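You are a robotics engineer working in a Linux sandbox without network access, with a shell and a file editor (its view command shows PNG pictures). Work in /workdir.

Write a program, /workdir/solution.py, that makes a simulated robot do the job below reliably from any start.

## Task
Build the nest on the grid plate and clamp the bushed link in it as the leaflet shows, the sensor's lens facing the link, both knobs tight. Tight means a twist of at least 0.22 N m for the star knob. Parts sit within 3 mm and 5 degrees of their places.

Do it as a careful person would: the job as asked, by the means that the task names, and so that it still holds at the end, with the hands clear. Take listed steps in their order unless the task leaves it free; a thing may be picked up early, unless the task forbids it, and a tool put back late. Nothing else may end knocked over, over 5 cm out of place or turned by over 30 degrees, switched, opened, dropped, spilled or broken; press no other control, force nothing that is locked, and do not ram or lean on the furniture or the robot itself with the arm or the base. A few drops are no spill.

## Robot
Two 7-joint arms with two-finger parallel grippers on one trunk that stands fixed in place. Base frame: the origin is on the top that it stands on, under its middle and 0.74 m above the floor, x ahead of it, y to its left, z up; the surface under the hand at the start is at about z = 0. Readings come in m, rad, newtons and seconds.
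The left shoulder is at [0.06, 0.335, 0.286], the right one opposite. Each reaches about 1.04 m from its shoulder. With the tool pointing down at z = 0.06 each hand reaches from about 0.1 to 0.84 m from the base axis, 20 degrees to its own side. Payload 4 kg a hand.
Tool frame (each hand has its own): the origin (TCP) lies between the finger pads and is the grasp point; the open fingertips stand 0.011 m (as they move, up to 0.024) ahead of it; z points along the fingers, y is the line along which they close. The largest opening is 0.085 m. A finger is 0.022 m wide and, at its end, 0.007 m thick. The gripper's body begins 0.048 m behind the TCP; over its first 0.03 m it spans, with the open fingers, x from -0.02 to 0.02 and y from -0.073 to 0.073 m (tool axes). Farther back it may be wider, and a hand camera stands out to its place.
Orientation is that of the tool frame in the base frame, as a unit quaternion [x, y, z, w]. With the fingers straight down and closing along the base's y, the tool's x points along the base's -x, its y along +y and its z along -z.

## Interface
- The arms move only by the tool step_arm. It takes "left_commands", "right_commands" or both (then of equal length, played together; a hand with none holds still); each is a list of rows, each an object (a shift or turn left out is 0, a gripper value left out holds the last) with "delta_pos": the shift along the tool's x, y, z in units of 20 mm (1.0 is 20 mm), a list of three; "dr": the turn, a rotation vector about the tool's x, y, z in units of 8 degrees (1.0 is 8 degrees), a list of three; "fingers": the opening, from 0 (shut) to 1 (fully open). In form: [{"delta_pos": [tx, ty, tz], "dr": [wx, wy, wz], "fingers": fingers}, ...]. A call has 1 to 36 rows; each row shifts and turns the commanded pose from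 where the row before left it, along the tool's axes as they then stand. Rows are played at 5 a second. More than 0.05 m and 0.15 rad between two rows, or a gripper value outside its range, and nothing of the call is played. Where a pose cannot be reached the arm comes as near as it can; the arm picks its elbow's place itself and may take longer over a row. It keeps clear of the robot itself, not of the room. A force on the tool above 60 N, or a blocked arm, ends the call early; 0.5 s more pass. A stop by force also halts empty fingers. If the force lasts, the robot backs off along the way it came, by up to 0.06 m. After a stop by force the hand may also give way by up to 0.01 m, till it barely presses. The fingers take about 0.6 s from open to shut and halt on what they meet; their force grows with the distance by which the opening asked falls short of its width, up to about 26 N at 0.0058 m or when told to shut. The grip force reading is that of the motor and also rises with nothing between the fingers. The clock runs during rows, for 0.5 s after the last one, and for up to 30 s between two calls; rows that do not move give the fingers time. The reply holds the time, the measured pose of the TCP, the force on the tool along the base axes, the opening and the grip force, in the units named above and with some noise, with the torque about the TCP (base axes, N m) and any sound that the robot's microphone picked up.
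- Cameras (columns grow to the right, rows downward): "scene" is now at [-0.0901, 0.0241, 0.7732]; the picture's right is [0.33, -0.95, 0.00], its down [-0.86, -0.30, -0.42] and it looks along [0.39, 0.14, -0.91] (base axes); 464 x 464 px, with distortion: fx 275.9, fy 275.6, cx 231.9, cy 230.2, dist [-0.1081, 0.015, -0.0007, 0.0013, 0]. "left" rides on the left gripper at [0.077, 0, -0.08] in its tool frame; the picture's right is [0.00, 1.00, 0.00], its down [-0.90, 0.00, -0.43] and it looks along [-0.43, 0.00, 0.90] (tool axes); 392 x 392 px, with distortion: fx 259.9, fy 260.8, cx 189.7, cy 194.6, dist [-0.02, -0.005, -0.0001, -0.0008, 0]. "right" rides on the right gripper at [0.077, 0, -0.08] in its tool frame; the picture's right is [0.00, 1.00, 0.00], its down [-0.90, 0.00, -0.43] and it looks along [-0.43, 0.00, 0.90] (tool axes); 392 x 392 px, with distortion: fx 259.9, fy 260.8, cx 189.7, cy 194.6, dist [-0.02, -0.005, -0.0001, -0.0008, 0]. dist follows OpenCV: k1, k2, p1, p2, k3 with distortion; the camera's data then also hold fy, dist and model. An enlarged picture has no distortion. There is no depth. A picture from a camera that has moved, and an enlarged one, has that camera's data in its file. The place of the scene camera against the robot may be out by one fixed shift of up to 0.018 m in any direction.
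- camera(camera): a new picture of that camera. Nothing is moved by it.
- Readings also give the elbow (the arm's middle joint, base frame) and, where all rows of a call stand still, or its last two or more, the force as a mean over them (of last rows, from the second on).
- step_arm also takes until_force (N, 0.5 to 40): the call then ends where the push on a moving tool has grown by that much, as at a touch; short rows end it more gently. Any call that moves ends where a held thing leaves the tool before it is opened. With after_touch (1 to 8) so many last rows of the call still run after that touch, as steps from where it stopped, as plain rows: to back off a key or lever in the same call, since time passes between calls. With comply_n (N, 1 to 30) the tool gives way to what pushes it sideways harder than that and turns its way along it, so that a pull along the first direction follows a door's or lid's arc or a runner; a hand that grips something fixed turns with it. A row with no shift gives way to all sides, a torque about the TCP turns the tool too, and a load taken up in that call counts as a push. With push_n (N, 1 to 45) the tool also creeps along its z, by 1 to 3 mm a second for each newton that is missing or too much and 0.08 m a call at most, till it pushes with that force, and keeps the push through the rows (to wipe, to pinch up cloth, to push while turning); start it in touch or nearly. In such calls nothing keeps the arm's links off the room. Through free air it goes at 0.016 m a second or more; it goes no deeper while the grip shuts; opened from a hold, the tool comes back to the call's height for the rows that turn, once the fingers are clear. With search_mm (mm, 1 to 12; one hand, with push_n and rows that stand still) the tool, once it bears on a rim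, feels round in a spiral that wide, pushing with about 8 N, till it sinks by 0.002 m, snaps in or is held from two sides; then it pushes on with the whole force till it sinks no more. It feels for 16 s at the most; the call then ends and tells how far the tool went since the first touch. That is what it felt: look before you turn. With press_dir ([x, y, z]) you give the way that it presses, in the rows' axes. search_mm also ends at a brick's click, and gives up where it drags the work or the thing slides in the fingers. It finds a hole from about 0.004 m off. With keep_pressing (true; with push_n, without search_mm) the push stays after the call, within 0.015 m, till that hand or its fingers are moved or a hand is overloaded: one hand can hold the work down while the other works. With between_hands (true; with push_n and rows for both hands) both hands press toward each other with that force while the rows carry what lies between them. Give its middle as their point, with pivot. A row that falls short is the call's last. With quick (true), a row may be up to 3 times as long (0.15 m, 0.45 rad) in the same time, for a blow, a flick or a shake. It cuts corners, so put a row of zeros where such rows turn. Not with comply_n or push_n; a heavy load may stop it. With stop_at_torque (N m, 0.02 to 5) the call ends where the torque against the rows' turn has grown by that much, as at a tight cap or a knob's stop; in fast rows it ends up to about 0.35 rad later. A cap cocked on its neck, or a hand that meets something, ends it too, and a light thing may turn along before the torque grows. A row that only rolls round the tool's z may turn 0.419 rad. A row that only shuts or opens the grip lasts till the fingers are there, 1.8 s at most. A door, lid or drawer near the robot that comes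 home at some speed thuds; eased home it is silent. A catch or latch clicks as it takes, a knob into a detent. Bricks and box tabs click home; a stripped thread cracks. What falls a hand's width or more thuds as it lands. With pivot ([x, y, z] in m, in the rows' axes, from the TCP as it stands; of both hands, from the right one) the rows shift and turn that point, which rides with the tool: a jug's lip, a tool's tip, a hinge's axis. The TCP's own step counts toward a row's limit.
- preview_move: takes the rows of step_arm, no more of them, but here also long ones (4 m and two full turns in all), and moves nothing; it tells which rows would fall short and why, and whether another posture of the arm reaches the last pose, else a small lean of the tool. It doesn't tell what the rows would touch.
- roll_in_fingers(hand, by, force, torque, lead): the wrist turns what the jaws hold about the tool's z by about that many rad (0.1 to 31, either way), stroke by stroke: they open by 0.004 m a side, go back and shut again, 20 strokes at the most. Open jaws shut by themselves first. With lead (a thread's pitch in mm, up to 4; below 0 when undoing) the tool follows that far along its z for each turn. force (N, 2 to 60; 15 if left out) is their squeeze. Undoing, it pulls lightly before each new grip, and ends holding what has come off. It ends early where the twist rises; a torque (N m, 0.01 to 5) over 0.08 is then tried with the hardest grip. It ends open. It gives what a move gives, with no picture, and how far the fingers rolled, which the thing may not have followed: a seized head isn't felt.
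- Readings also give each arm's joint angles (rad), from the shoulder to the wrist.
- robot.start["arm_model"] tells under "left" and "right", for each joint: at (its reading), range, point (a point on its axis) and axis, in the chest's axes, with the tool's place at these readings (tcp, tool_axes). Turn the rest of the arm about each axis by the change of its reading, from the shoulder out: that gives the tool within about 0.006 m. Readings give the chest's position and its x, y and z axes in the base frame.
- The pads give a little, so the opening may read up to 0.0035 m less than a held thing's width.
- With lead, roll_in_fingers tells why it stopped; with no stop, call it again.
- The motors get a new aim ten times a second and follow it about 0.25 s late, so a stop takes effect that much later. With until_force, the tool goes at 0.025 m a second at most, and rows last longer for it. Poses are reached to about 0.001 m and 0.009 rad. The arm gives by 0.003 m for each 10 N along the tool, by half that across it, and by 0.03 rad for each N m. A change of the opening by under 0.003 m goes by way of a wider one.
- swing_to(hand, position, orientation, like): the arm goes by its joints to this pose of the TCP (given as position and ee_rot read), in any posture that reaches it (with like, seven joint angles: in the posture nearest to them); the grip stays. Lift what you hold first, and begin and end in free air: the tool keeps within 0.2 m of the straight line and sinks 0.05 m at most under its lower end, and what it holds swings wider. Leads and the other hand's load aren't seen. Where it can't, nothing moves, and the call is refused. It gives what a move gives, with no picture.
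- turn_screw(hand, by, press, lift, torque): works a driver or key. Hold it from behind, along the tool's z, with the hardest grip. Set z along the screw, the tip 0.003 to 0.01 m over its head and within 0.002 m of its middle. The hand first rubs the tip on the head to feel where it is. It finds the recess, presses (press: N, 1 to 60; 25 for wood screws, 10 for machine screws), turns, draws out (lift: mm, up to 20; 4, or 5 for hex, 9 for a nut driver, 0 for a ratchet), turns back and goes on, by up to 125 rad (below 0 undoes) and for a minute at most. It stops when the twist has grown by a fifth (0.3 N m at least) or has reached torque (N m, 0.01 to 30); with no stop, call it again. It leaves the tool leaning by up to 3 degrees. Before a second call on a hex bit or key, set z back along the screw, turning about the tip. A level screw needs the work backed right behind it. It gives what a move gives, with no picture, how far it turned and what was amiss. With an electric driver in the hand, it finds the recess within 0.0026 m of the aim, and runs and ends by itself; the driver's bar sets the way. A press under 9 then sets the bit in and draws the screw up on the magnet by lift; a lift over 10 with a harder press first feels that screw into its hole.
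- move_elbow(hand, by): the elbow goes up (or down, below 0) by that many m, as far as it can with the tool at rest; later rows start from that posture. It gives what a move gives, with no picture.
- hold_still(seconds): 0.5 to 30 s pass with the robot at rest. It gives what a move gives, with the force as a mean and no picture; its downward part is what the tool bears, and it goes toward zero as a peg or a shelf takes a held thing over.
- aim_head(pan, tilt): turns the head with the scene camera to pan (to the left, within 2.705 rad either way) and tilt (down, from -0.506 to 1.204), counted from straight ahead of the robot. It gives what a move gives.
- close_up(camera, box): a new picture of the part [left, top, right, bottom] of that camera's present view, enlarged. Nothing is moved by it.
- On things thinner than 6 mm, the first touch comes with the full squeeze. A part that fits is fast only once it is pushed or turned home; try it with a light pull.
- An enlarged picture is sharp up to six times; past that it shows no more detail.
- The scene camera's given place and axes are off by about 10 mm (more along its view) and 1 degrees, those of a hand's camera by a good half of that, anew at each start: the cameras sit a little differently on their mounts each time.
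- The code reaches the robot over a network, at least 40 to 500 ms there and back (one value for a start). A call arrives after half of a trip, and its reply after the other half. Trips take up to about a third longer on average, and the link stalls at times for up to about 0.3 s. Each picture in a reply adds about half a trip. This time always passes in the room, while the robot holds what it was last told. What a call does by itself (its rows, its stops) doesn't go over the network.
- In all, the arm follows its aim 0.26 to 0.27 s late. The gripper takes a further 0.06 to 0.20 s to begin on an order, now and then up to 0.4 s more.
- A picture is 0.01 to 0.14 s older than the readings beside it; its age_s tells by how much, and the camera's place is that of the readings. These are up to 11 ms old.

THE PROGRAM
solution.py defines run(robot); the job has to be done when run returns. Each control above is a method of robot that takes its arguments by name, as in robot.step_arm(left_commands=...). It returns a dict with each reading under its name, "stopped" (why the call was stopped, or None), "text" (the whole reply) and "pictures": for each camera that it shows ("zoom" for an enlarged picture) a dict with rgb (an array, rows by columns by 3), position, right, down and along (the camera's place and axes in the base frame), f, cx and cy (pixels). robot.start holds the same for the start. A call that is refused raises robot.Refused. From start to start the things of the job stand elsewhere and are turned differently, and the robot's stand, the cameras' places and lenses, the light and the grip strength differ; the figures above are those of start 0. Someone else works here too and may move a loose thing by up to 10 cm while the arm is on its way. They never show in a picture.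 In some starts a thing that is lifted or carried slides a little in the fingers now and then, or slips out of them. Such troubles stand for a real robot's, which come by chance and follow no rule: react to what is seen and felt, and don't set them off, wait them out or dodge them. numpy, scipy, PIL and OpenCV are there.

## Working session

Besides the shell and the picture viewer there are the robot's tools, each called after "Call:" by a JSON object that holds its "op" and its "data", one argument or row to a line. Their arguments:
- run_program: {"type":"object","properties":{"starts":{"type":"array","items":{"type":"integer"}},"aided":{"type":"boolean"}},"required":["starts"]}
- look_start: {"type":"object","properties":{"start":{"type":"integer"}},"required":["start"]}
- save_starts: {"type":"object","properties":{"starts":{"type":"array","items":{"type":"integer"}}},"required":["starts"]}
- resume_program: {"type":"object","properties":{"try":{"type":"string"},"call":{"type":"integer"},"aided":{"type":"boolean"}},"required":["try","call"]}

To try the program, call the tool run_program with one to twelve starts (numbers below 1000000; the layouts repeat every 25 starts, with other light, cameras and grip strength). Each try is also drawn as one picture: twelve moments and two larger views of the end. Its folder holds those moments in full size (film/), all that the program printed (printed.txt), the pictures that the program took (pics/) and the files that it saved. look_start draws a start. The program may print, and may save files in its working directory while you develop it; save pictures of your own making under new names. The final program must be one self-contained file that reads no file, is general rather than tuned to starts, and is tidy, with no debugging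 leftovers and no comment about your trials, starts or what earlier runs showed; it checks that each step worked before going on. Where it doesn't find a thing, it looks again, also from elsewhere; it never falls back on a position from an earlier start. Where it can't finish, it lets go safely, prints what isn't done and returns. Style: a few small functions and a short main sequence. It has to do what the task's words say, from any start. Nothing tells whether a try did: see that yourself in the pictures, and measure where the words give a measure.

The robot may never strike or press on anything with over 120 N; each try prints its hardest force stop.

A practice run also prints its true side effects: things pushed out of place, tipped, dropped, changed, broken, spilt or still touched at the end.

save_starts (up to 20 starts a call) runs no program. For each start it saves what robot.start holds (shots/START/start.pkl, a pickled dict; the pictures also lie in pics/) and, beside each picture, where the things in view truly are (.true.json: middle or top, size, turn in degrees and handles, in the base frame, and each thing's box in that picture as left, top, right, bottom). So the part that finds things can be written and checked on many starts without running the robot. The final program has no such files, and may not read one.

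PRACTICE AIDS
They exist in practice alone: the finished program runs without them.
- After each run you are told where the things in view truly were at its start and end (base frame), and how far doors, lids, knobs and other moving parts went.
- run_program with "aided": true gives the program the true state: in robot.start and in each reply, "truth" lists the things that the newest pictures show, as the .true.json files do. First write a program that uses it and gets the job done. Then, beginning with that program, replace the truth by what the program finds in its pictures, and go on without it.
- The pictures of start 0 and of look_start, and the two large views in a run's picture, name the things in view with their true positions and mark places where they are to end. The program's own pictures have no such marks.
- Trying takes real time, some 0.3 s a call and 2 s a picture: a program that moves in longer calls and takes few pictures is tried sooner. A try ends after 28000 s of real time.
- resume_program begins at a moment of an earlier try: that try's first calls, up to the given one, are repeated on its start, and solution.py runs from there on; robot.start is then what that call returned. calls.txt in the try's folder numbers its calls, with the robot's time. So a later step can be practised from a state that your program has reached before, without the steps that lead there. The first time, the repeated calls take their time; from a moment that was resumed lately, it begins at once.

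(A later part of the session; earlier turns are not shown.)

```bash
cd /workdir; cat src/30_arm.py src/40_cell.py src/50_room.py
```

```text
# ---------------------------------------------------------------- the gripper's bulk

FULL_OPENING = 85 * MM
DOWN = turn("y", 180)
CAMERA = shift(0.077, 0, -0.08) @ turn("y", -25.46) @ turn("z", 90)


def tip_ahead(opening):
    """How far the fingertips stand ahead of the TCP."""
    return np.sqrt(0.0575 ** 2 - (opening / 2 - 0.0055) ** 2) - 0.0328


def gripper_balls(opening):
    """Balls in the tool frame that cover the fingers, the linkage, the camera and the wrist."""
    face, tip = opening / 2 / MM, tip_ahead(opening) / MM
    skin = [(0, 0), (4, 0), (7.5, 0), (7.5, 4), (14, 7), (14, 14), (14, 22), (14, 30), (14, 38),
            (0, 6), (0, 14), (0, 25), (0, 38), (7, 12), (7, 25)]
    half = [(x, face + y, tip - z, 0) for y, z in skin for x in (-11, -5.5, 0, 5.5, 11)]
    for t in np.linspace(0, 1, 5):
        half += [(x, (face + 9) * (1 - t) + 13 * t, (tip - 44) * (1 - t) - 77 * t, 8) for x in (-13, 0, 13)]
        half += [(x, (face + 26) * (1 - t) + 64 * t, (tip - 51) * (1 - t) - 80 * t, 9) for x in (-6, 6)]
    half += [(0, face + 18, tip - 46, 9), (0, 14, -67, 21), (0, 26, -88, 23), (62, 30, -160, 28)]
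    body = [(82, 0, -97, 27), (55, 0, -110, 20), (-38, 0, -95, 25), (-38, 0, -115, 25), (62, 0, -160, 28)]
    body += [(0, 0, z, 43) for z in (-125, -155)] + [(0, 0, z, 52) for z in (-195, -235, -275, -310)]
    return np.array(half + [(x, -y, z, r) for x, y, z, r in half] + body) * MM


def fingers(tool, opening):
    """What hides things from the hand's own camera."""
    face, tip = opening / 2 / MM, tip_ahead(opening) / MM
    half = [(-12, 12, face - 0.3, face + 9, tip - 38, tip + 2), (-10, 10, face + 6, face + 16, tip - 40, tip - 4),
            (-21, 21, face + 2, face + 19, tip - 75, tip - 37), (-13, 13, face + 9, 77, -90, tip - 41)]
    boxes = half + [(a, b, -d, -c, e, f) for a, b, c, d, e, f in half] + [(-21, 21, -43, 43, -100, -47)]
    return Thing("fingers", tool, shape=Shape((), boxes))


def outline_balls(thing, pose):
    """A thing's bulk in that pose, as points on its edges."""
    points = place(pose, thing.shape.edges[::3, :3])
    return np.c_[points, np.zeros(len(points))]


# ---------------------------------------------------------------- an arm's geometry

class Linkage:
    """Forward and inverse kinematics of one arm, for many postures at once."""

    def __init__(self, start, side):
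        model = start["arm_model"][side]
        chest = shift(*start["chest position"])
        chest[:3, :3] = np.array(start["chest axes"]).T
        self.points = place(chest, np.array(model["point"]))
        self.axes = unit(np.array(model["axis"]) @ chest[:3, :3].T)
        self.rest = np.array(model["at"])
        self.low, self.high = np.array(model["range"]).T + np.array([[0.06], [-0.06]])
        tool = shift(*model["tcp"])
        tool[:3, :3] = Rotation.from_matrix(np.array(model["tool_axes"]).T).as_matrix()
        self.tool = chest @ tool
        self.screws = np.zeros((7, 4, 4))
        self.screws[:, :3, :3] = np.cross(np.eye(3), self.axes[:, None])
        self.screws[:, :3, 3] = np.cross(self.points, self.axes)

    def chain(self, joints):
        """Tool poses, joint points and joint axes."""
        angles = (joints - self.rest)[..., None, None]
        frames = np.eye(4) + np.sin(angles) * self.screws + (1 - np.cos(angles)) * (self.screws @ self.screws)
        for i in range(1, 7):
            frames[:, i] = frames[:, i - 1] @ frames[:, i]
        points = (frames[..., :3, :3] @ self.points[..., None])[..., 0] + frames[..., :3, 3]
        return frames[:, 6] @ self.tool, points, (frames[..., :3, :3] @ self.axes[..., None])[..., 0]

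    def elbow_up(self, goals):
        """Rough postures with the elbow high, facing the goals."""
        wrists = goals[:, :3, 3] - 0.31 * goals[:, :3, 2] - self.points[1]
        joints = np.tile([0, 0.5, 0, 1.6, 0, 1.0, 0], (len(goals), 1))
        joints[:, 0] = self.axes[0, 2] * np.arctan2(wrists[:, 1], wrists[:, 0])
        poses, _, axes = self.chain(joints)
        x, wanted = poses[:, :3, 0], goals[:, :3, 0]
        joints[:, 6] = np.arctan2(np.sum(np.cross(x, wanted) * axes[:, 6], 1), np.sum(x * wanted, 1))
        return joints

    def solve(self, goals, near=None):
        """Postures for the tool poses, and which of them get there."""
        goals = np.reshape(goals, (-1, 4, 4))
        joints = self.elbow_up(goals) if near is None else np.broadcast_to(near, (len(goals), 7)).copy()
        for round_ in range(16):
            poses, points, axes = self.chain(joints)
            left = goals[:, :3, :3] @ poses[:, :3, :3].transpose(0, 2, 1)
            twist = (left - left.transpose(0, 2, 1))[:, (2, 0, 1), (1, 2, 0)]
            twist /= np.sqrt(np.maximum(1 + np.trace(left, axis1=1, axis2=2), 1e-6))[:, None]
            miss = np.hstack([goals[:, :3, 3] - poses[:, :3, 3], 0.3 * twist])
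            slopes = np.concatenate([np.cross(axes, poses[:, None, :3, 3] - points), 0.3 * axes], -1)
            relax = -joints * (0, 0, 0.4, 0, 0.15, 0, 0) * (near is None and round_ < 11)
            rest = miss - np.einsum("kji,kj->ki", slopes, relax)
            pull = np.linalg.solve(slopes.transpose(0, 2, 1) @ slopes + 4e-4 * np.eye(6), rest[..., None])
            step = (slopes @ pull)[..., 0] + relax
            joints = joints + step / np.maximum(np.abs(step).max(1, keepdims=True) / 0.4, 1)
            joints[:, :6] = np.clip(joints[:, :6], self.low[:6], self.high[:6])
            if np.abs(step).max() < 1e-3:
                break
        if near is None:
            joints[:, 6] = (joints[:, 6] + np.pi) % (2 * np.pi) - np.pi
        return joints, (np.linalg.norm(miss, axis=1) < 1.5 * MM) & (np.abs(joints[:, 6]) < 2.85)

    def limb_balls(self, joints):
        """Balls along the upper arm and the forearm."""
        points = self.chain(joints)[1]
        t = np.linspace(0, 1, 8)[:, None]
        middles = np.concatenate([points[:, i, None] * (1 - t) + points[:, i + 2, None] * t for i in (1, 3)], 1)
        return np.concatenate([middles, np.full(middles.shape[:2] + (1,), 0.058)], -1)


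def strain(joints):
    """How awkward postures are: near a joint's end, near a straight joint, or twisted."""
    over = lambda values, limit, width: np.maximum(values - limit, 0) / width
    return (over(np.abs(joints[:, 6]), 1.9, 0.5) ** 2 + over(joints[:, 3], 2.3, 0.12) ** 2
            + over(-joints[:, 3], -0.8, 0.3) ** 2 + over(-joints[:, 5], -0.5, 0.2) ** 2
            + over(joints[:, 5], 1.8, 0.12) ** 2 + over(np.abs(joints[:, 4]), 0.8, 0.5) ** 2
            + over(np.abs(joints[:, 0]), 2.5, 0.3) ** 2)


def between(a, b, count):
    """Poses on the straight way from a to b, b included."""
    spin = twist_of(inverse(a) @ b)[3:]
    poses = np.array([a @ nudge([0, 0, 0, *(spin * t)]) for t in np.arange(1, count + 1) / count])
    poses[:, :3, 3] = np.linspace(a[:3, 3], b[:3, 3], count + 1)[1:]
    return poses


# ---------------------------------------------------------------- finding a way

HOVER = 0.05        # how far above its goal the hand stops to look
CRUISE = 0.085      # the height above which the hand and its load travel
LEVERS = np.array([0.7, 0.7, 0.5, 0.55, 0.3, 0.35, 0.15])      # how far each joint moves the hand per radian


class Way:
    """The search for joint moves between two postures that keep a margin from everything."""

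    def __init__(self, arm, ends, margin):
        self.arm, self.ends, self.margin = arm, ends, margin
        self.tools, self.end_gaps = arm.linkage.chain(ends)[0], self.gaps(ends)

    def lowest(self, tools):
        return (carried(self.arm.balls(), tools) @ (0, 0, 1, -1)).min(1)

    def gaps(self, joints):
        """The arm's gaps, and one more that keeps it high."""
        return np.c_[self.arm.gaps(joints), 0.025 + 0.4 * (self.lowest(self.arm.linkage.chain(joints)[0]) - CRUISE)]

    def advance(self, a, b):
        """The last clear posture on the move from a to b. Near a cramped end less room will do."""
        count = int(np.linalg.norm((b - a) * LEVERS) / min(0.02, 1.5 * self.margin)) + 2
        postures = np.linspace(a, b, count)
        for first in range(1, count, 12):
            chunk = postures[first:first + 12]
            away = np.linalg.norm(self.arm.linkage.chain(chunk)[0][:, None, :3, 3] - self.tools[:, :3, 3], axis=-1)
            wanted = np.minimum(self.end_gaps - 2 * MM + 10 * self.margin * away[..., None], self.margin).min(1)
            blocked = (self.gaps(chunk) < wanted).any(1)
            if blocked.any():
                return postures[first + blocked.argmax() - 1]
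        return b

    def clear(self, stops):
        return all(self.advance(a, b) is b for a, b in zip(stops, stops[1:]))

    def plain(self):
        """The direct move, or one that rises, crosses and comes down."""
        options = [list(self.ends)]
        for height in CRUISE + np.array([0.01, 0.04, 0.09, 0.16]):
            lifted = [shift(z=max(height - low, 0)) @ tool for tool, low in zip(self.tools, self.lowest(self.tools))]
            options.append([self.ends[0], *self.arm.linkage.solve(lifted, self.ends)[0], self.ends[1]])
        return next(filter(self.clear, options), None)

    def grow(self, tree, target):
        """Extends the nearest of the tree's paths toward a posture."""
        path = min(tree, key=lambda path: np.linalg.norm((path[-1] - target) * LEVERS))
        reached = self.advance(path[-1], target)
        if reached is target or np.abs(reached - path[-1]).max() > 0.01:
            path = path + [reached]
            tree.append(path)
        return path

    def winding(self):
        """A way found by growing a tree of random moves from each end until the two meet."""
        trees, linkage, chance = [[[end]] for end in self.ends], self.arm.linkage, self.arm.cell.chance
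        for count in range(300):
            share = chance.uniform(0, 1, 7)
            spread = chance.uniform(0.1, 0.8) * np.array([1, 0.8, 1, 0.8, 1, 1, 2.5])
            target = self.ends[0] * share + self.ends[1] * (1 - share) + chance.normal(0, spread)
            path = self.grow(trees[count % 2], np.clip(target, linkage.low + 0.03, linkage.high - 0.03))
            back = self.grow(trees[1 - count % 2], path[-1])
            if back[-1] is path[-1]:
                return (path + back[-2::-1])[::-1 if count % 2 else 1]
        return None

    def shortened(self, stops):
        """The way without the stops that can be left out."""
        if len(stops) <= 2:
            return stops
        last = next((i for i in range(len(stops) - 1, 1, -1) if self.clear([stops[0], stops[i]])), 1)
        return stops[:1] + self.shortened(stops[last:])


def find_way(arm, joints):
    """The postures by which the arm gets to this one, with as much room as can be had; or None."""
    wide, narrow, tight = (Way(arm, np.array([arm.joints, joints]), margin * MM) for margin in (25, 13, 6))
    for way, method in ((wide, Way.plain), (narrow, Way.plain), (narrow, Way.winding), (tight, Way.winding)):
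        if stops := method(way):
            return way.shortened(stops)
    return None


# ---------------------------------------------------------------- an arm's moves and looks

class Arm:
    def __init__(self, cell, side):
        self.cell, self.side = cell, side
        self.linkage = Linkage(cell.robot.start, side)
        self.mount, self.white = np.eye(4), np.full(3, 170.0)
        self.load = None            # the held thing,
        self.grip = None            # its pose in the tool frame
        self.hold = None            # and the way it was taken
        self.aim = self.pose        # the commanded pose, from which rows count
        self.rest = self.joints     # its posture while the other arm works
        self.parked = False
        self.failures = []          # tool poses at which something did not work

    def reading(self, name):
        return np.array(self.cell.readings[f"{self.side}_{name}"])

    @property
    def pose(self):
        pose = shift(*self.reading("position"))
        pose[:3, :3] = Rotation.from_quat(self.reading("ee_rot")).as_matrix()
        return pose

    @property
    def joints(self):
        return self.reading("joint angles")

    @property
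    def opening(self):
        return float(np.clip(self.reading("opening"), 0, FULL_OPENING))

    @property
    def other(self):
        return next(arm for arm in self.cell.arms if arm is not self)

    def balls(self):
        balls = gripper_balls(self.opening)
        return balls if self.load is None else np.vstack([balls, outline_balls(self.load, self.grip)])

    def bulk(self, joints, balls=None):
        """Balls that cover the arm, its hand and its load in each of the postures."""
        hand = carried(self.balls() if balls is None else balls, self.linkage.chain(joints)[0])
        return np.concatenate([self.linkage.limb_balls(joints), hand], 1)

    def limbs(self):
        """The large balls of the arm as it stands."""
        balls = self.bulk(self.joints[None])[0]
        return balls[balls[:, 3] > 7 * MM] + (0, 0, 0, 5 * MM)

    def gaps(self, joints, balls=None, but=None):
        """The gaps (postures, things) that the arm keeps from the things, itself and the other arm."""
        bulk = self.bulk(joints, balls)
        gaps = [clearance(bulk[:, 3:], [thing for thing in self.cell.obstacles() if thing not in (self.load, but)])]
        other = self.other.bulk(self.other.rest[None])
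        large = bulk[:, bulk[0, :, 3] > 20 * MM]
        for a, b in ((bulk[:, :5], large[:, 16:]), (other[:, other[0, :, 3] > 20 * MM] + (0, 0, 0, 0.02), large)):
            spans = np.sqrt(sum((a[:, :, None, i] - b[:, None, :, i]) ** 2 for i in range(3)))
            gaps.append((spans - a[:, :, None, 3] - b[:, None, :, 3]).min((1, 2))[:, None])
        return np.hstack(gaps)

    def command(self, name, **arguments):
        """Any control but plain rows; after it, rows count from where the tool is."""
        stopped = self.cell.call(name, hand=self.side, **arguments)["stopped"]
        self.aim, self.parked = self.pose, False
        self.feel_load(stopped)
        return stopped

    def feel_load(self, stopped):
        if self.load is not None and (self.opening < 2 * MM or "left the tool" in str(stopped)):
            part, self.load = self.load, None
            part.pose = self.pose @ self.grip
            self.cell.lose(part)
            raise Trouble(f"the {part.kind} slipped out of the fingers")

    def play(self, poses, opening=None, rests=0, **options):
        """Leads the tool through the poses, a row each. Returns why it stopped early, if it did."""
        poses = list(poses)
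        poses += [poses[-1] if poses else self.aim] * rests
        self.parked, stopped = False, None
        for first in range(0, len(poses), 36):
            chunk = poses[first:first + 36]
            steps = [twist_of(inverse(a) @ b) for a, b in zip([self.aim] + chunk, chunk)]
            rows = [{"delta_pos": (step[:3] / 0.02).round(6).tolist(),
                     "dr": (step[3:] / np.radians(8)).round(6).tolist()} for step in steps]
            if opening is not None and first == 0:
                rows[0]["fingers"] = float(np.clip(opening / FULL_OPENING, 0, 1))
            stopped = self.cell.call("step_arm", **{f"{self.side}_commands": rows}, **options)["stopped"]
            astray = stopped or "push_n" in options or self.off(chunk[-1]) > 4 * MM
            self.aim = self.pose if astray else chunk[-1] @ nudge(0.25 * twist_of(inverse(chunk[-1]) @ self.pose))
            self.feel_load(stopped)
            if stopped:
                break
        return stopped

    def glide(self, goal, step=0.02, **options):
        """Moves on a straight line and comes to rest."""
        way = twist_of(inverse(self.aim) @ goal)
        count = int(max(np.linalg.norm(way[:3]) / step, np.linalg.norm(way[3:]) / 0.06)) + 1
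        return self.play(between(self.aim, goal, count), rests=2, **options)

    def off(self, goal):
        """How far the tool is from a pose, with its turn counted at a finger's length."""
        miss = twist_of(inverse(self.pose) @ goal)
        return max(np.linalg.norm(miss[:3]), 0.07 * np.linalg.norm(miss[3:]))

    def swing(self, start, end, goal=None):
        """Moves the joints straight from posture to posture, in halves if that is far or is refused.

        Returns why it stopped early, if it did.
        """
        moves = np.abs(end - start)
        if moves[:6].max() < 1:
            tool = self.linkage.chain(end[None])[0][0] if goal is None else goal
            try:
                return self.command("swing_to", position=tool[:3, 3].tolist(), like=end.tolist(),
                                    orientation=Rotation.from_matrix(tool[:3, :3]).as_quat().tolist())
            except Refusal:
                if moves.max() < 0.2:
                    raise
        return self.swing(start, (start + end) / 2) or self.swing((start + end) / 2, end, goal)

    def follow(self, stops, goal=None):
        """Swings from stop to stop; if the arm meets something, it goes back to the last one."""
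        for last, stop in zip(stops, stops[1:]):
            if stopped := self.swing(last, stop, goal if stop is stops[-1] else None):
                self.swing(self.joints, last)
                raise Trouble(f"the {self.side} arm was held up: {stopped}")

    def travel(self, goal, joints=None):
        """Goes to a pose by a free way and comes to rest there."""
        stops = find_way(self, self.linkage.solve(goal)[0][0] if joints is None else joints)
        try:
            if stops is None:
                raise Trouble(f"the {self.side} arm found no way to {np.round(goal[:3, 3], 3)}")
            self.follow(stops, goal)
        except Trouble:
            self.failures.append(goal)
            raise

    def set_fingers(self, opening):
        self.play([], opening, rests=1)

    def withdraw(self, opening):
        """Opens the fingers and rises straight up."""
        self.set_fingers(opening)
        self.glide(shift(z=HOVER) @ self.aim, 0.01)

    def park(self):
        """Draws the arm clear of the work: to its own side, or upright if there is no room there."""
        if self.parked:
            return
        outward = self.linkage.axes[0, 2] * np.sign(self.linkage.points[0, 1])
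        postures = np.array([[outward * np.radians(azimuth), 0.1, 0, elbow, 0, wrist, 0]
                             for elbow, wrist, azimuths in ((2.05, 1.0, (80, 100, 60, 120)), (0.35, 1.8, (80, 40, 0, -40, -65)))
                             for azimuth in azimuths])
        for joints in postures[self.gaps(postures).min(1) > 0.03]:
            if stops := find_way(self, joints):
                try:
                    self.follow(stops)
                except Refusal:
                    continue
                self.rest, self.parked = self.joints, True
                return
        raise Trouble(f"the {self.side} arm has no place to wait")

    def look(self, at=None, reach=None):
        """A picture from the hand's camera, enlarged to the given reach round a point."""
        lens = View(self.cell.robot.start["pictures"][self.side])
        lens.pose = self.pose @ CAMERA @ self.mount
        view = View(self.cell.picture(self.side, lens, at, reach))
        view.tool = view.given @ inverse(CAMERA)
        view.tool[:3, 3] = self.reading("position")
        view.given = view.tool @ CAMERA
        view.pose = view.given @ self.mount
        view.white, view.hand = self.white, [fingers(view.tool, self.opening)]
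        view.limbs = np.vstack([self.linkage.limb_balls(self.joints[None])[0, :12], self.other.limbs()])
        return view


# ---------------------------------------------------------------- the work cell

def note(text):
    print(text, flush=True)


class Cell:
    """The robot and what is known of its surroundings."""

    def __init__(self, robot):
        self.robot = robot
        self.readings = dict(robot.start)
        self.arms = [Arm(self, side) for side in ("left", "right")]
        self.mount, self.white = np.eye(4), np.full(3, 170.0)
        self.chance = np.random.default_rng(0)
        self.plate = None
        self.room = []          # the fixed things round the robot
        self.parts = []         # the loose things whose poses are known
        self.trails = []        # where things were last before they got lost
        self.stopovers = []     # where parts were set down on their way to their seats
        self.fixtures = [Thing("slab", turn("y", 90)), Thing("pole", shift(z=0.1) @ turn("y", -16)),
                         Thing("mast", turn("z", np.degrees(self.readings["head pan, tilt"][0])))]
        self.fixtures += [Thing("shoulder", shift(*arm.linkage.points[0, :2])) for arm in self.arms]

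    def call(self, name, **arguments):
        try:
            reply = getattr(self.robot, name)(**arguments)
        except self.robot.Refused as refusal:
            raise Refusal(f"{name} was refused: {refusal}") from refusal
        self.readings.update(reply)
        return reply

    def obstacles(self):
        return self.fixtures + self.room + self.parts

    def of_kind(self, kind):
        return [part for part in self.parts if part.kind == kind]

    def missing(self):
        return [kind for kind in KINDS if len(self.of_kind(kind)) < KINDS[kind].count]

    def lose(self, part):
        self.parts.remove(part)
        self.trails.append(part.middle)

    def picture(self, camera, lens, at=None, reach=None):
        if at is None:
            return self.call("camera", camera=camera)["pictures"][camera]
        size = len(lens.rgb)
        half = np.clip(reach * lens.scale(at), size / 12, size / 2)
        u, v = np.clip(lens.project(np.array(at)), half, size - half)
        box = [float(edge) for edge in (u - half, v - half, u + half, v + half)]
        return self.call("close_up", camera=camera, box=box)["pictures"]["zoom"]

    def look(self, at=None, reach=None):
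        """A picture from the scene camera, enlarged to the given reach round a point."""
        lens = View(self.robot.start["pictures"]["scene"], self.mount)
        view = View(self.picture("scene", lens, at, reach), self.mount)
        view.white, view.limbs = self.white, np.vstack([arm.limbs() for arm in self.arms])
        return view


# ---------------------------------------------------------------- finding the fixed things

def level_grid(middle, half, step, z):
    """A square of points at one height; the first index runs along x."""
    ticks = np.arange(-half, half + step / 2, step)
    x, y = np.meshgrid(middle[0] + ticks, middle[1] + ticks, indexing="ij")
    return np.stack([x, y, np.full(x.shape, z)], -1)


def find_plate(view, middle, half, yaws):
    """The plate's rough pose from the pattern of dark holes, and how clear that pattern is."""
    step = 2.5 * MM
    points = level_grid(middle, half + 0.14, step, PLATE_TOP)
    grey = np.log(sample(view.rgb, view.project(points)).mean(-1) + 10)
    around = np.min([np.roll(ndimage.gaussian_filter(grey, 1.2), (round(7 * np.cos(a)), round(7 * np.sin(a))), (0, 1))
                     for a in np.arange(8) * np.pi / 4], 0)
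    dark = np.clip(around - ndimage.gaussian_filter(grey, 1.2), 0, 0.4) * view.inside(view.project(points))
    dark = ndimage.gaussian_filter(ndimage.maximum_filter(dark, 2), 0.7) / 0.4
    rim, best = int(0.14 / step), (0, None)
    for yaw in yaws:
        offsets = np.round(place(turn("z", yaw), np.c_[HOLES, np.zeros(len(HOLES))] * MM) / step).astype(int)
        score = sum(dark[rim + i:i - rim, rim + j:j - rim] for i, j, _ in offsets) / len(HOLES)
        i, j = np.unravel_index(score.argmax(), score.shape)
        if score[i, j] > best[0]:
            best = score[i, j], shift(*points[rim + i, rim + j]) @ turn("z", yaw)
    return best[1], best[0]


def find_leaflet(view, plate):
    """The leaflet leans behind the plate, facing it; its pose is that of its lower edge."""
    foot = plate @ shift(0.22, 0, -PLATE_TOP)
    poses = [foot @ turn("z", yaw) @ turn("y", LEAFLET_LEAN) for yaw in range(-8, 9, 2)]
    pose = scan(SHAPES["leaflet"], poses, [view], lattice(0.13, 5 * MM), 5 * MM)[0][1]
    return fit(SHAPES["leaflet"], pose, [view], level(0.01, 0.03), 2 * COARSE)


def find_room(cell):
    """Finds the plate and its surroundings, roughly, before the cameras are calibrated."""
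    for view in (View(cell.robot.start["pictures"]["scene"]), None):
        if view is None:
            for arm in cell.arms:
                arm.park()
            view = cell.look()
        pose, clarity = find_plate(view, (0.3, 0.1), 0.4, range(-90, 90, 2))
        if clarity > 0.35:
            cell.plate = Thing("plate", fit(SHAPES["plate"], pose, [view], level(0.005, 0.03), 1.5 * COARSE)[0])
            map_room(cell, view, margin=0.02)
            return
    raise Trouble("the grid plate is not in sight")


def map_room(cell, view, margin=0.0):
    """Notes the plate with its studs, the leaflet and the wall behind it as obstacles."""
    plate = cell.plate.pose
    leaflet = find_leaflet(view, plate)[0] @ shift(-margin)
    wall = plate @ shift(local(plate, leaflet[:3, 3])[0] + LEAFLET_DEPTH)
    cell.room = [cell.plate, Thing("leaflet", leaflet), Thing("slab", wall)]
    cell.room += [Thing("stud", plate @ shift(x * MM, y * MM)) for x, y in STUDS]
```

```bash
cd /workdir; cat src/55_calib.py src/60_find.py
```

```text
# ---------------------------------------------------------------- calibration on the plate

def viewpoints(arm, target, yaws, tilts, distances, aside=0.0):
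    """Tool poses that aim the camera at the target, with (yaw, tilt, distance) of each.

    At yaw 0 the camera is on the side away from the shoulder; at tilt 25 it looks straight down.
    """
    outward = np.degrees(np.arctan2(*(target - arm.linkage.points[0])[1::-1]))
    choices = np.array([(yaw, tilt, distance) for yaw in yaws for tilt in tilts for distance in distances])
    poses = []
    for yaw, tilt, distance in choices:
        pose = turn("z", outward + 180 + yaw) @ DOWN @ turn("y", tilt)
        pose[:3, 3] = target - place(pose @ CAMERA, np.array([aside, -0.08 * distance, distance]))
        poses.append(pose)
    return np.array(poses), choices


def take_viewpoint(arm, poses, costs):
    """Goes to the cheapest of the poses that the arm can take with ease and room."""
    joints, reached = arm.linkage.solve(poses)
    costs = costs + strain(joints) + 0.3 * np.abs(joints - arm.joints).max(1) + failure_costs(arm, poses)
    balls = gripper_balls(FULL_OPENING)
    high = (carried(balls, poses) @ (0, 0, 1, -1)).min(1) > CRUISE
    order = [i for i in np.argsort(costs) if reached[i] and high[i] and costs[i] < 25][:100]
    if order:
        for i in np.array(order)[arm.gaps(joints[order], balls).min(1) > 0.02][:3]:
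            try:
                arm.other.park()
                arm.travel(poses[i], joints[i])
                if arm.opening < 0.9 * FULL_OPENING:
                    arm.set_fingers(FULL_OPENING)
                return True
            except Trouble as trouble:
                note(f"Trying another viewpoint: {trouble}")
    return False


def failure_costs(arm, poses):
    """Costs that steer the arm away from tool poses like those that did not work."""
    costs = np.zeros(len(poses))
    for failure in arm.failures:
        turned = np.sum((poses[:, :3, :3] - failure[:3, :3]) ** 2, (1, 2)) / 2
        nearness = np.exp(-np.sum((poses[:, :3, 3] - failure[:3, 3]) ** 2, 1) / 0.08 ** 2)
        costs += nearness * (2 + 4 * np.exp(-turned / 0.5 ** 2))
    return costs


def fit_mount(views, mount, plate, plate_spreads, reaches):
    """Fits the camera's mount and the plate's pose to the holes in all the views."""
    def poses_of(numbers):
        return plate @ nudge(numbers[6:]), [view.given @ mount @ nudge(numbers[:6]) for view in views]

    numbers, share = adjust(SHAPES["plate"], views, poses_of, [0.012] * 3 + [0.015] * 3 + plate_spreads, reaches)
    pose, cameras = poses_of(numbers)
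    for view, camera in zip(views, cameras):
        view.pose = camera
    return mount @ nudge(numbers[:6]), pose, share


CALIBRATION_VIEWS = [(-100, 20, 0.34, 0), (-105, -12, 0.22, 0.06), (0, 40, 0.25, -0.08), (0, 10, 0.2, 0.08),
                     (105, 0, 0.2, -0.06), (100, 30, 0.27, 0.08)]


def calibrate(arm, spread):
    """Looks at the plate from several sides to learn how the hand's camera sits."""
    cell, views = arm.cell, []
    arm.other.park()
    plate = cell.plate.pose
    sense = 1 if arm.joints[6] * arm.linkage.tool[2, 2] * arm.linkage.axes[6, 2] > 0 else -1
    for yaw, tilt, distance, aside in CALIBRATION_VIEWS:
        poses, choices = viewpoints(arm, plate[:3, 3], sense * yaw + np.arange(-60, 61, 15),
                                    tilt + np.arange(-30, 31, 10), [distance, distance + 0.05], aside)
        if not take_viewpoint(arm, poses, np.sum(((choices - (sense * yaw, tilt, distance)) / (20, 10, 0.05)) ** 2, 1)):
            continue
        view = arm.look()
        seen = sight_plate(cell, view)
        if seen is not None:
            views.append((view, seen))
            plate = seen if len(views) == 1 else plate
    if len(views) < 4:
        raise Trouble(f"the {arm.side} camera did not see the plate well")
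    solve_mount(cell, arm, views, spread)


def solve_mount(cell, camera, sightings, spread):
    """Finds the mount for which all sightings tell of one plate, then refines it on the edges."""
    holes = np.c_[GRID, np.zeros(len(GRID))] * MM
    plate_spreads = np.array([spread, spread, min(spread, MM), 0, 0, 2 * spread])
    spreads = np.r_[[0.012] * 3, [0.015] * 3, plate_spreads + 1e-6]

    def misses(numbers):
        mount, plate = nudge(numbers[:6]), cell.plate.pose @ nudge(numbers[6:])
        return np.concatenate([numbers / spreads] + [
            (view.project(place(plate, holes), view.given @ mount) - view.project(place(seen, holes))).ravel()
            for view, seen in sightings])

    numbers = least_squares(misses, np.zeros(12), loss="soft_l1", x_scale=spreads).x
    views = [view for view, _ in sightings]
    camera.mount, cell.plate.pose, share = fit_mount(
        views, nudge(numbers[:6]), cell.plate.pose @ nudge(numbers[6:]), list(plate_spreads), FINE)
    if share < 0.55:
        raise Trouble("a camera could not be calibrated")
    top = place(cell.plate.pose, lattice(0.09, 0.01))
    camera.white = np.median(np.vstack([sample(view.rgb, view.project(top[view.sees(top)])) for view in views]), 0)


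def sight_plate(cell, view):
    """Where the view alone puts the plate; None if it does not show it clearly."""
    plate = cell.plate.pose
    rough, clarity = find_plate(view, plate[:2, 3], 0.06, heading(plate) + np.arange(-4, 5))
    if clarity < 0.4:
        return None
    return fit(SHAPES["plate"], rough, [view], [0.005, 0.005, 0.012, 0.015, 0.015, 0.03], WIDE)[0]


def calibrate_scene(cell):
    view = cell.look(cell.plate.pose[:3, 3], 0.2)
    seen = sight_plate(cell, view)
    if seen is None:
        raise Trouble("the scene camera did not see the plate well")
    solve_mount(cell, cell, [(view, seen)], 0.0)


def get_bearings(cell):
    """Finds the plate and the room, and calibrates all three cameras on the plate."""
    left, right = cell.arms
    find_room(cell)
    calibrate(right, 0.03)
    right.park()
    calibrate_scene(cell)
    map_room(cell, cell.look())
    calibrate(left, MM)


# ---------------------------------------------------------------- recognising the loose things

WORK_AREA = np.array([[-0.38, -0.64], [0.39, 0.64]])       # in the plate's frame
SURE, LIKELY, FAINT = 0.6, 0.47, 0.36       # shares of an outline that a picture bears out

Reading = namedtuple("Reading", "share thing")


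def ground(cell, points):
    """The height of what lies under each point: the bench, the plate, the board or the stand."""
    heights = np.zeros(len(points))
    for thing in cell.obstacles():
        if thing.kind in ("plate", "board", "stand"):
            x, y, _ = local(thing.pose, points).T
            for x0, x1, y0, y1, _, top in thing.shape.boxes:
                over = (x > x0) & (x < x1) & (y > y0) & (y < y1)
                heights[over] = np.maximum(heights[over], thing.pose[2, 3] + top)
            if thing.kind == "stand":
                heights[np.hypot(np.abs(x) - 30 * MM, y) < 7.5 * MM] = 8 * MM
    return heights


def resting(kind, attitude):
    """The pose in which a thing so turned rests on the origin."""
    pose = attitude @ shift(z=-SHAPES[kind].middle[2])
    return shift(z=-place(pose, np.vstack([SHAPES[kind].edges[:, :3], [0, 0, 0]]))[:, 2].min()) @ pose


def bench_points(cell, step):
    """A grid of points on the ground all over the work area."""
    x, y = np.meshgrid(*[np.arange(low, high, step) for low, high in WORK_AREA.T], indexing="ij")
    points = place(cell.plate.pose, np.stack([x, y, 0 * x], -1))
    points[..., 2] = ground(cell, points.reshape(-1, 3)).reshape(x.shape)
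    return points


def seeds(cell, view, kind):
    """Points on the ground behind which the view shows an unexplained patch of the kind's paint."""
    step, tint, size = 3 * MM, KINDS[kind].tint, np.sort(SHAPES[kind].size)
    points = bench_points(cell, step)
    pixels = view.project(points)
    paint = sample(view.tints[tint], pixels) * view.inside(pixels)
    if kind == "pad":
        paint += 0.5 * sample(view.tints["pale"], pixels) * (ndimage.maximum_filter(paint, 5) > 0.5)
    painted = paint > 0.1
    spots = points[painted] + 3 * MM * UP
    view.things = cell.obstacles()
    open_ = view.sees(spots, 2.5 * MM)
    for thing, holes, radius in [(cell.plate, GRID, 12)] + [(board, BOARD_HOLES, 9) for board in cell.of_kind("board")]:
        spans = np.linalg.norm(local(thing.pose, spots)[:, None, :2] - np.array(holes) * MM, axis=-1)
        open_ &= (spans.min(1) > radius * MM) | (tint in ("yellow", "orange"))
    paint[painted] *= open_ & ((tint != "blue") | (spots[:, 2] < 4 * MM))
    blur = np.clip(0.3 * np.sqrt(size[1] * size[2]), 6 * MM, 0.02)
    paint = ndimage.gaussian_filter(paint, blur / step)
    peaks = (paint == ndimage.maximum_filter(paint, int(3 * blur / step))) & (paint > (0.6 if kind == "board" else 0.2))
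    found = points[peaks][np.argsort(-paint[peaks])[:3 if size[2] > 0.2 else 6]]
    for stand in cell.of_kind("stand") if kind == "washer" else ():
        bosses = place(stand.pose, np.array([(-30, 0, 14.5), (30, 0, 14.5)]) * MM)
        found = np.vstack([bosses[view.sees(bosses)], found])
    return found


def attitudes(kind, upright):
    """The ways a thing may be turned: upright, or any way that it can come to rest."""
    period, length = KINDS[kind].period, SHAPES[kind].size.max()
    step = np.clip(np.degrees(0.014 / length), 4, 15)
    level_ones = [turn("z", yaw) for yaw in np.arange(0, period or 1, step)]
    if upright:
        return level_ones
    if kind == "link":
        leans = [turn("y", a) @ turn("x", b) for a in (-14, 0, 14) for b in (-30, 0, 30, 165)]
    elif kind == "strap":
        leans = [turn("x", a) @ turn("y", b) for a in (0, 12, 25, 40) for b in (0, 45, 90, 135)]
    else:
        leans = [turn("y", a) @ turn("z", b) for a in range(18, 91 if kind == "washer" else 181, 18)
                 for b in {"sensor": (0, 30, 60), "knob": (0, 30)}.get(kind, [0])]
    return level_ones + [turn("z", yaw) @ pose for pose in leans for yaw in np.arange(0, 360, 1.2 * step)]


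def in_sight(view, thing):
    """The share of a thing's outline that the view shows."""
    return view.sees(place(thing.pose, thing.shape.outline(local(thing.pose, view.eye))[:, :3])).mean()


def filled(views, thing):
    """Whether enough of the thing's picture has its paint."""
    core, tint = place(thing.pose, thing.shape.core), KINDS[thing.kind].tint
    values = np.concatenate([sample(view.tints[tint], view.project(core))[view.sees(core)] for view in views])
    return values.sum() / (len(values) + 1) > (0.12 if tint in ("pale", "black") else 0.33)


def stands_out(view, thing):
    """Whether the thing's paint ends at its outline."""
    mask = np.zeros(view.rgb.shape[:2], np.uint8)
    pixels = view.project(place(thing.pose, thing.shape.edges[:, :3]))
    cv2.fillConvexPoly(mask, cv2.convexHull(pixels.round().astype(np.int32)), 1)
    away = cv2.distanceTransform(1 - mask, cv2.DIST_L2, 3) / view.scale(thing.middle)
    rim = view.tints[KINDS[thing.kind].tint][(away > 2 * MM) & (away < 7 * MM)]
    return rim.sum() < 0.25 * (len(rim) + 1)


def lens_turn(views, pose):
    """The quarter turn of a sensor's pose that puts its dark marks where the views show no yellow."""
    def darkness(quarter):
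        turned = pose @ turn("z", quarter)
        points, normals = place(turned, SENSOR_MARKS[:, :3]), SENSOR_MARKS[:, 3:] @ turned[:3, :3].T
        values = np.concatenate([sample(view.tints["yellow"], view.project(points))[
            view.sees(points) & (np.sum(unit(view.eye - points) * normals, 1) > 0.2)] for view in views])
        return (0.5 - values).sum() / (len(values) + 3) + 0.1 * (quarter == 0)

    return max((0, 90, 180, 270), key=darkness)


def tab_turn(views, pose):
    """The half turn of a link's pose that puts its tab where the views show a tab's edges."""
    def evidence(half):
        share = fit(LINK_TAB, pose @ turn("z", half), views, level(0.3 * MM, 0), [MM])[1]
        return (share - 0.2 if share else 0) + 0.05 * (half == 0)

    return max((0, 180), key=evidence)


def refit(cell, thing, views, spread=4 * MM, reaches=COARSE):
    """Fits a thing to the views, from its present pose. Returns a reading of it as a new thing."""
    for view in views:
        view.things = [other for other in cell.obstacles() if other is not thing]
    swing = spread / thing.shape.radius
    spin = swing * bool(KINDS[thing.kind].period)
    spreads = level(spread, spin) if thing.upright else [spread] * 3 + [swing, swing, spin]
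    starts = [thing.pose @ turn("z", yaw) for yaw in ((0, -20, 20) if thing.kind == "knob" else (0,))]
    pose, share = max((fit(thing.shape, start, views, spreads, reaches, axes=start) for start in starts),
                      key=lambda pair: pair[1])
    true_turn = {"sensor": lens_turn, "link": tab_turn}.get(thing.kind)
    if true_turn and (degrees := true_turn(views, pose)):
        pose, share = fit(thing.shape, pose @ turn("z", degrees), views, spreads, FINE, axes=pose)
    seen = Thing(thing.kind, squared(thing.kind, pose), thing.upright)
    seen.sharpness = views[0].scale(seen.middle)
    return Reading(share, seen)


def embedded(cell, thing):
    """Whether the thing would be partly inside something else."""
    core = np.c_[place(thing.pose, thing.shape.core), np.zeros(len(thing.shape.core))]
    near = [other for other in cell.obstacles() if np.linalg.norm(other.middle - thing.middle) < other.shape.radius + thing.shape.radius]
    return np.mean(clearance(core[:, None], near).min(1) < -MM) > 0.1


def guesses(cell, views, kind, seed, upright):
    """The likeliest poses for a thing on the first view's line of sight to the seed."""
    shape, tint = SHAPES[kind], KINDS[kind].tint
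    sight = (views[0].eye - seed) / (views[0].eye - seed)[2]
    on_sight = lambda height: seed + sight * (height - seed[2])
    step = np.clip(0.05 * shape.size.max(), 2.5 * MM, 7 * MM)
    slides = lattice(max(0.016, (0.35 if upright else 0.45) * shape.size.max()), step)
    floors = [0.0] + [height for height in (3 * MM, 8 * MM, 14 * MM, 22 * MM, PLATE_TOP) if tint != "blue" and np.any(
        np.abs(ground(cell, on_sight(height + shape.middle[2]) + 0.7 * slides) - height) < MM)]
    if not upright and len(views) > 1:
        floors, slides = [max(seed[2] - 0.04, 0)], lattice(slides.max(), step, 0.04)
    elif not upright:
        floors = [floor for floor in floors if floor in (0, 22 * MM, PLATE_TOP)]
    around = np.vstack([on_sight(height) + 1.5 * slides[::7] * (1, 1, 0) for height in (0.005, 0.06)])
    for view in views:
        view.things = [thing for thing in cell.obstacles() if thing.hides(around, view.eye, -4 * MM).any()]
    best, rests = [], [resting(kind, attitude) for attitude in attitudes(kind, upright)]
    for floor in floors:
        poses = [shift(*on_sight(floor + place(pose, shape.middle)[2])[:2], floor) @ pose for pose in rests]
        if slides[:, 2].any():
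            poses = [shift(*seed[:2], floor) @ pose for pose in rests]
        found = [pose for merit, pose in scan(shape, poses, views, slides, step, tint)[:60] if merit > 0.35]
        best += found[:3] if upright else [pose for pose in found if not embedded(cell, Thing(kind, pose))][:6 * len(views)]
    return best


def recognise(cell, views, kind, seed, upright):
    """The best reading of a patch in the first view as a thing of this kind, or None."""
    reaches = COARSE if upright and SHAPES[kind].radius < 0.05 else WIDE
    readings = [refit(cell, Thing(kind, pose, upright), views, 5 * MM, reaches)
                for pose in guesses(cell, views, kind, seed, upright)]
    return max((reading for reading in readings if plausible(cell, views, reading.thing)),
               key=lambda reading: reading.share, default=None)


def grounded(cell, thing):
    """Whether an upright thing stands on the ground, or any other one touches something."""
    if thing.upright:
        return abs(ground(cell, thing.pose[None, :3, 3])[0] - thing.pose[2, 3]) < 1.5 * MM
    supports = [other for other in cell.obstacles() if other is not thing and other.kind != "leaflet"]
    return clearance(outline_balls(thing, thing.pose)[None], supports).min() < 5 * MM


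def plausible(cell, views, thing):
    """Whether the thing shows well enough, has its paint, has ground and is not inside something else."""
    if (thing.upright or len(views) > 1) and not grounded(cell, thing):
        return False
    shown = max(in_sight(view, thing) for view in views)
    return (shown > (0.4 if thing.kind == "board" else 0.55) and not embedded(cell, thing)
            and filled(views, thing) and (thing.kind != "stand" or stands_out(views[0], thing)))
```

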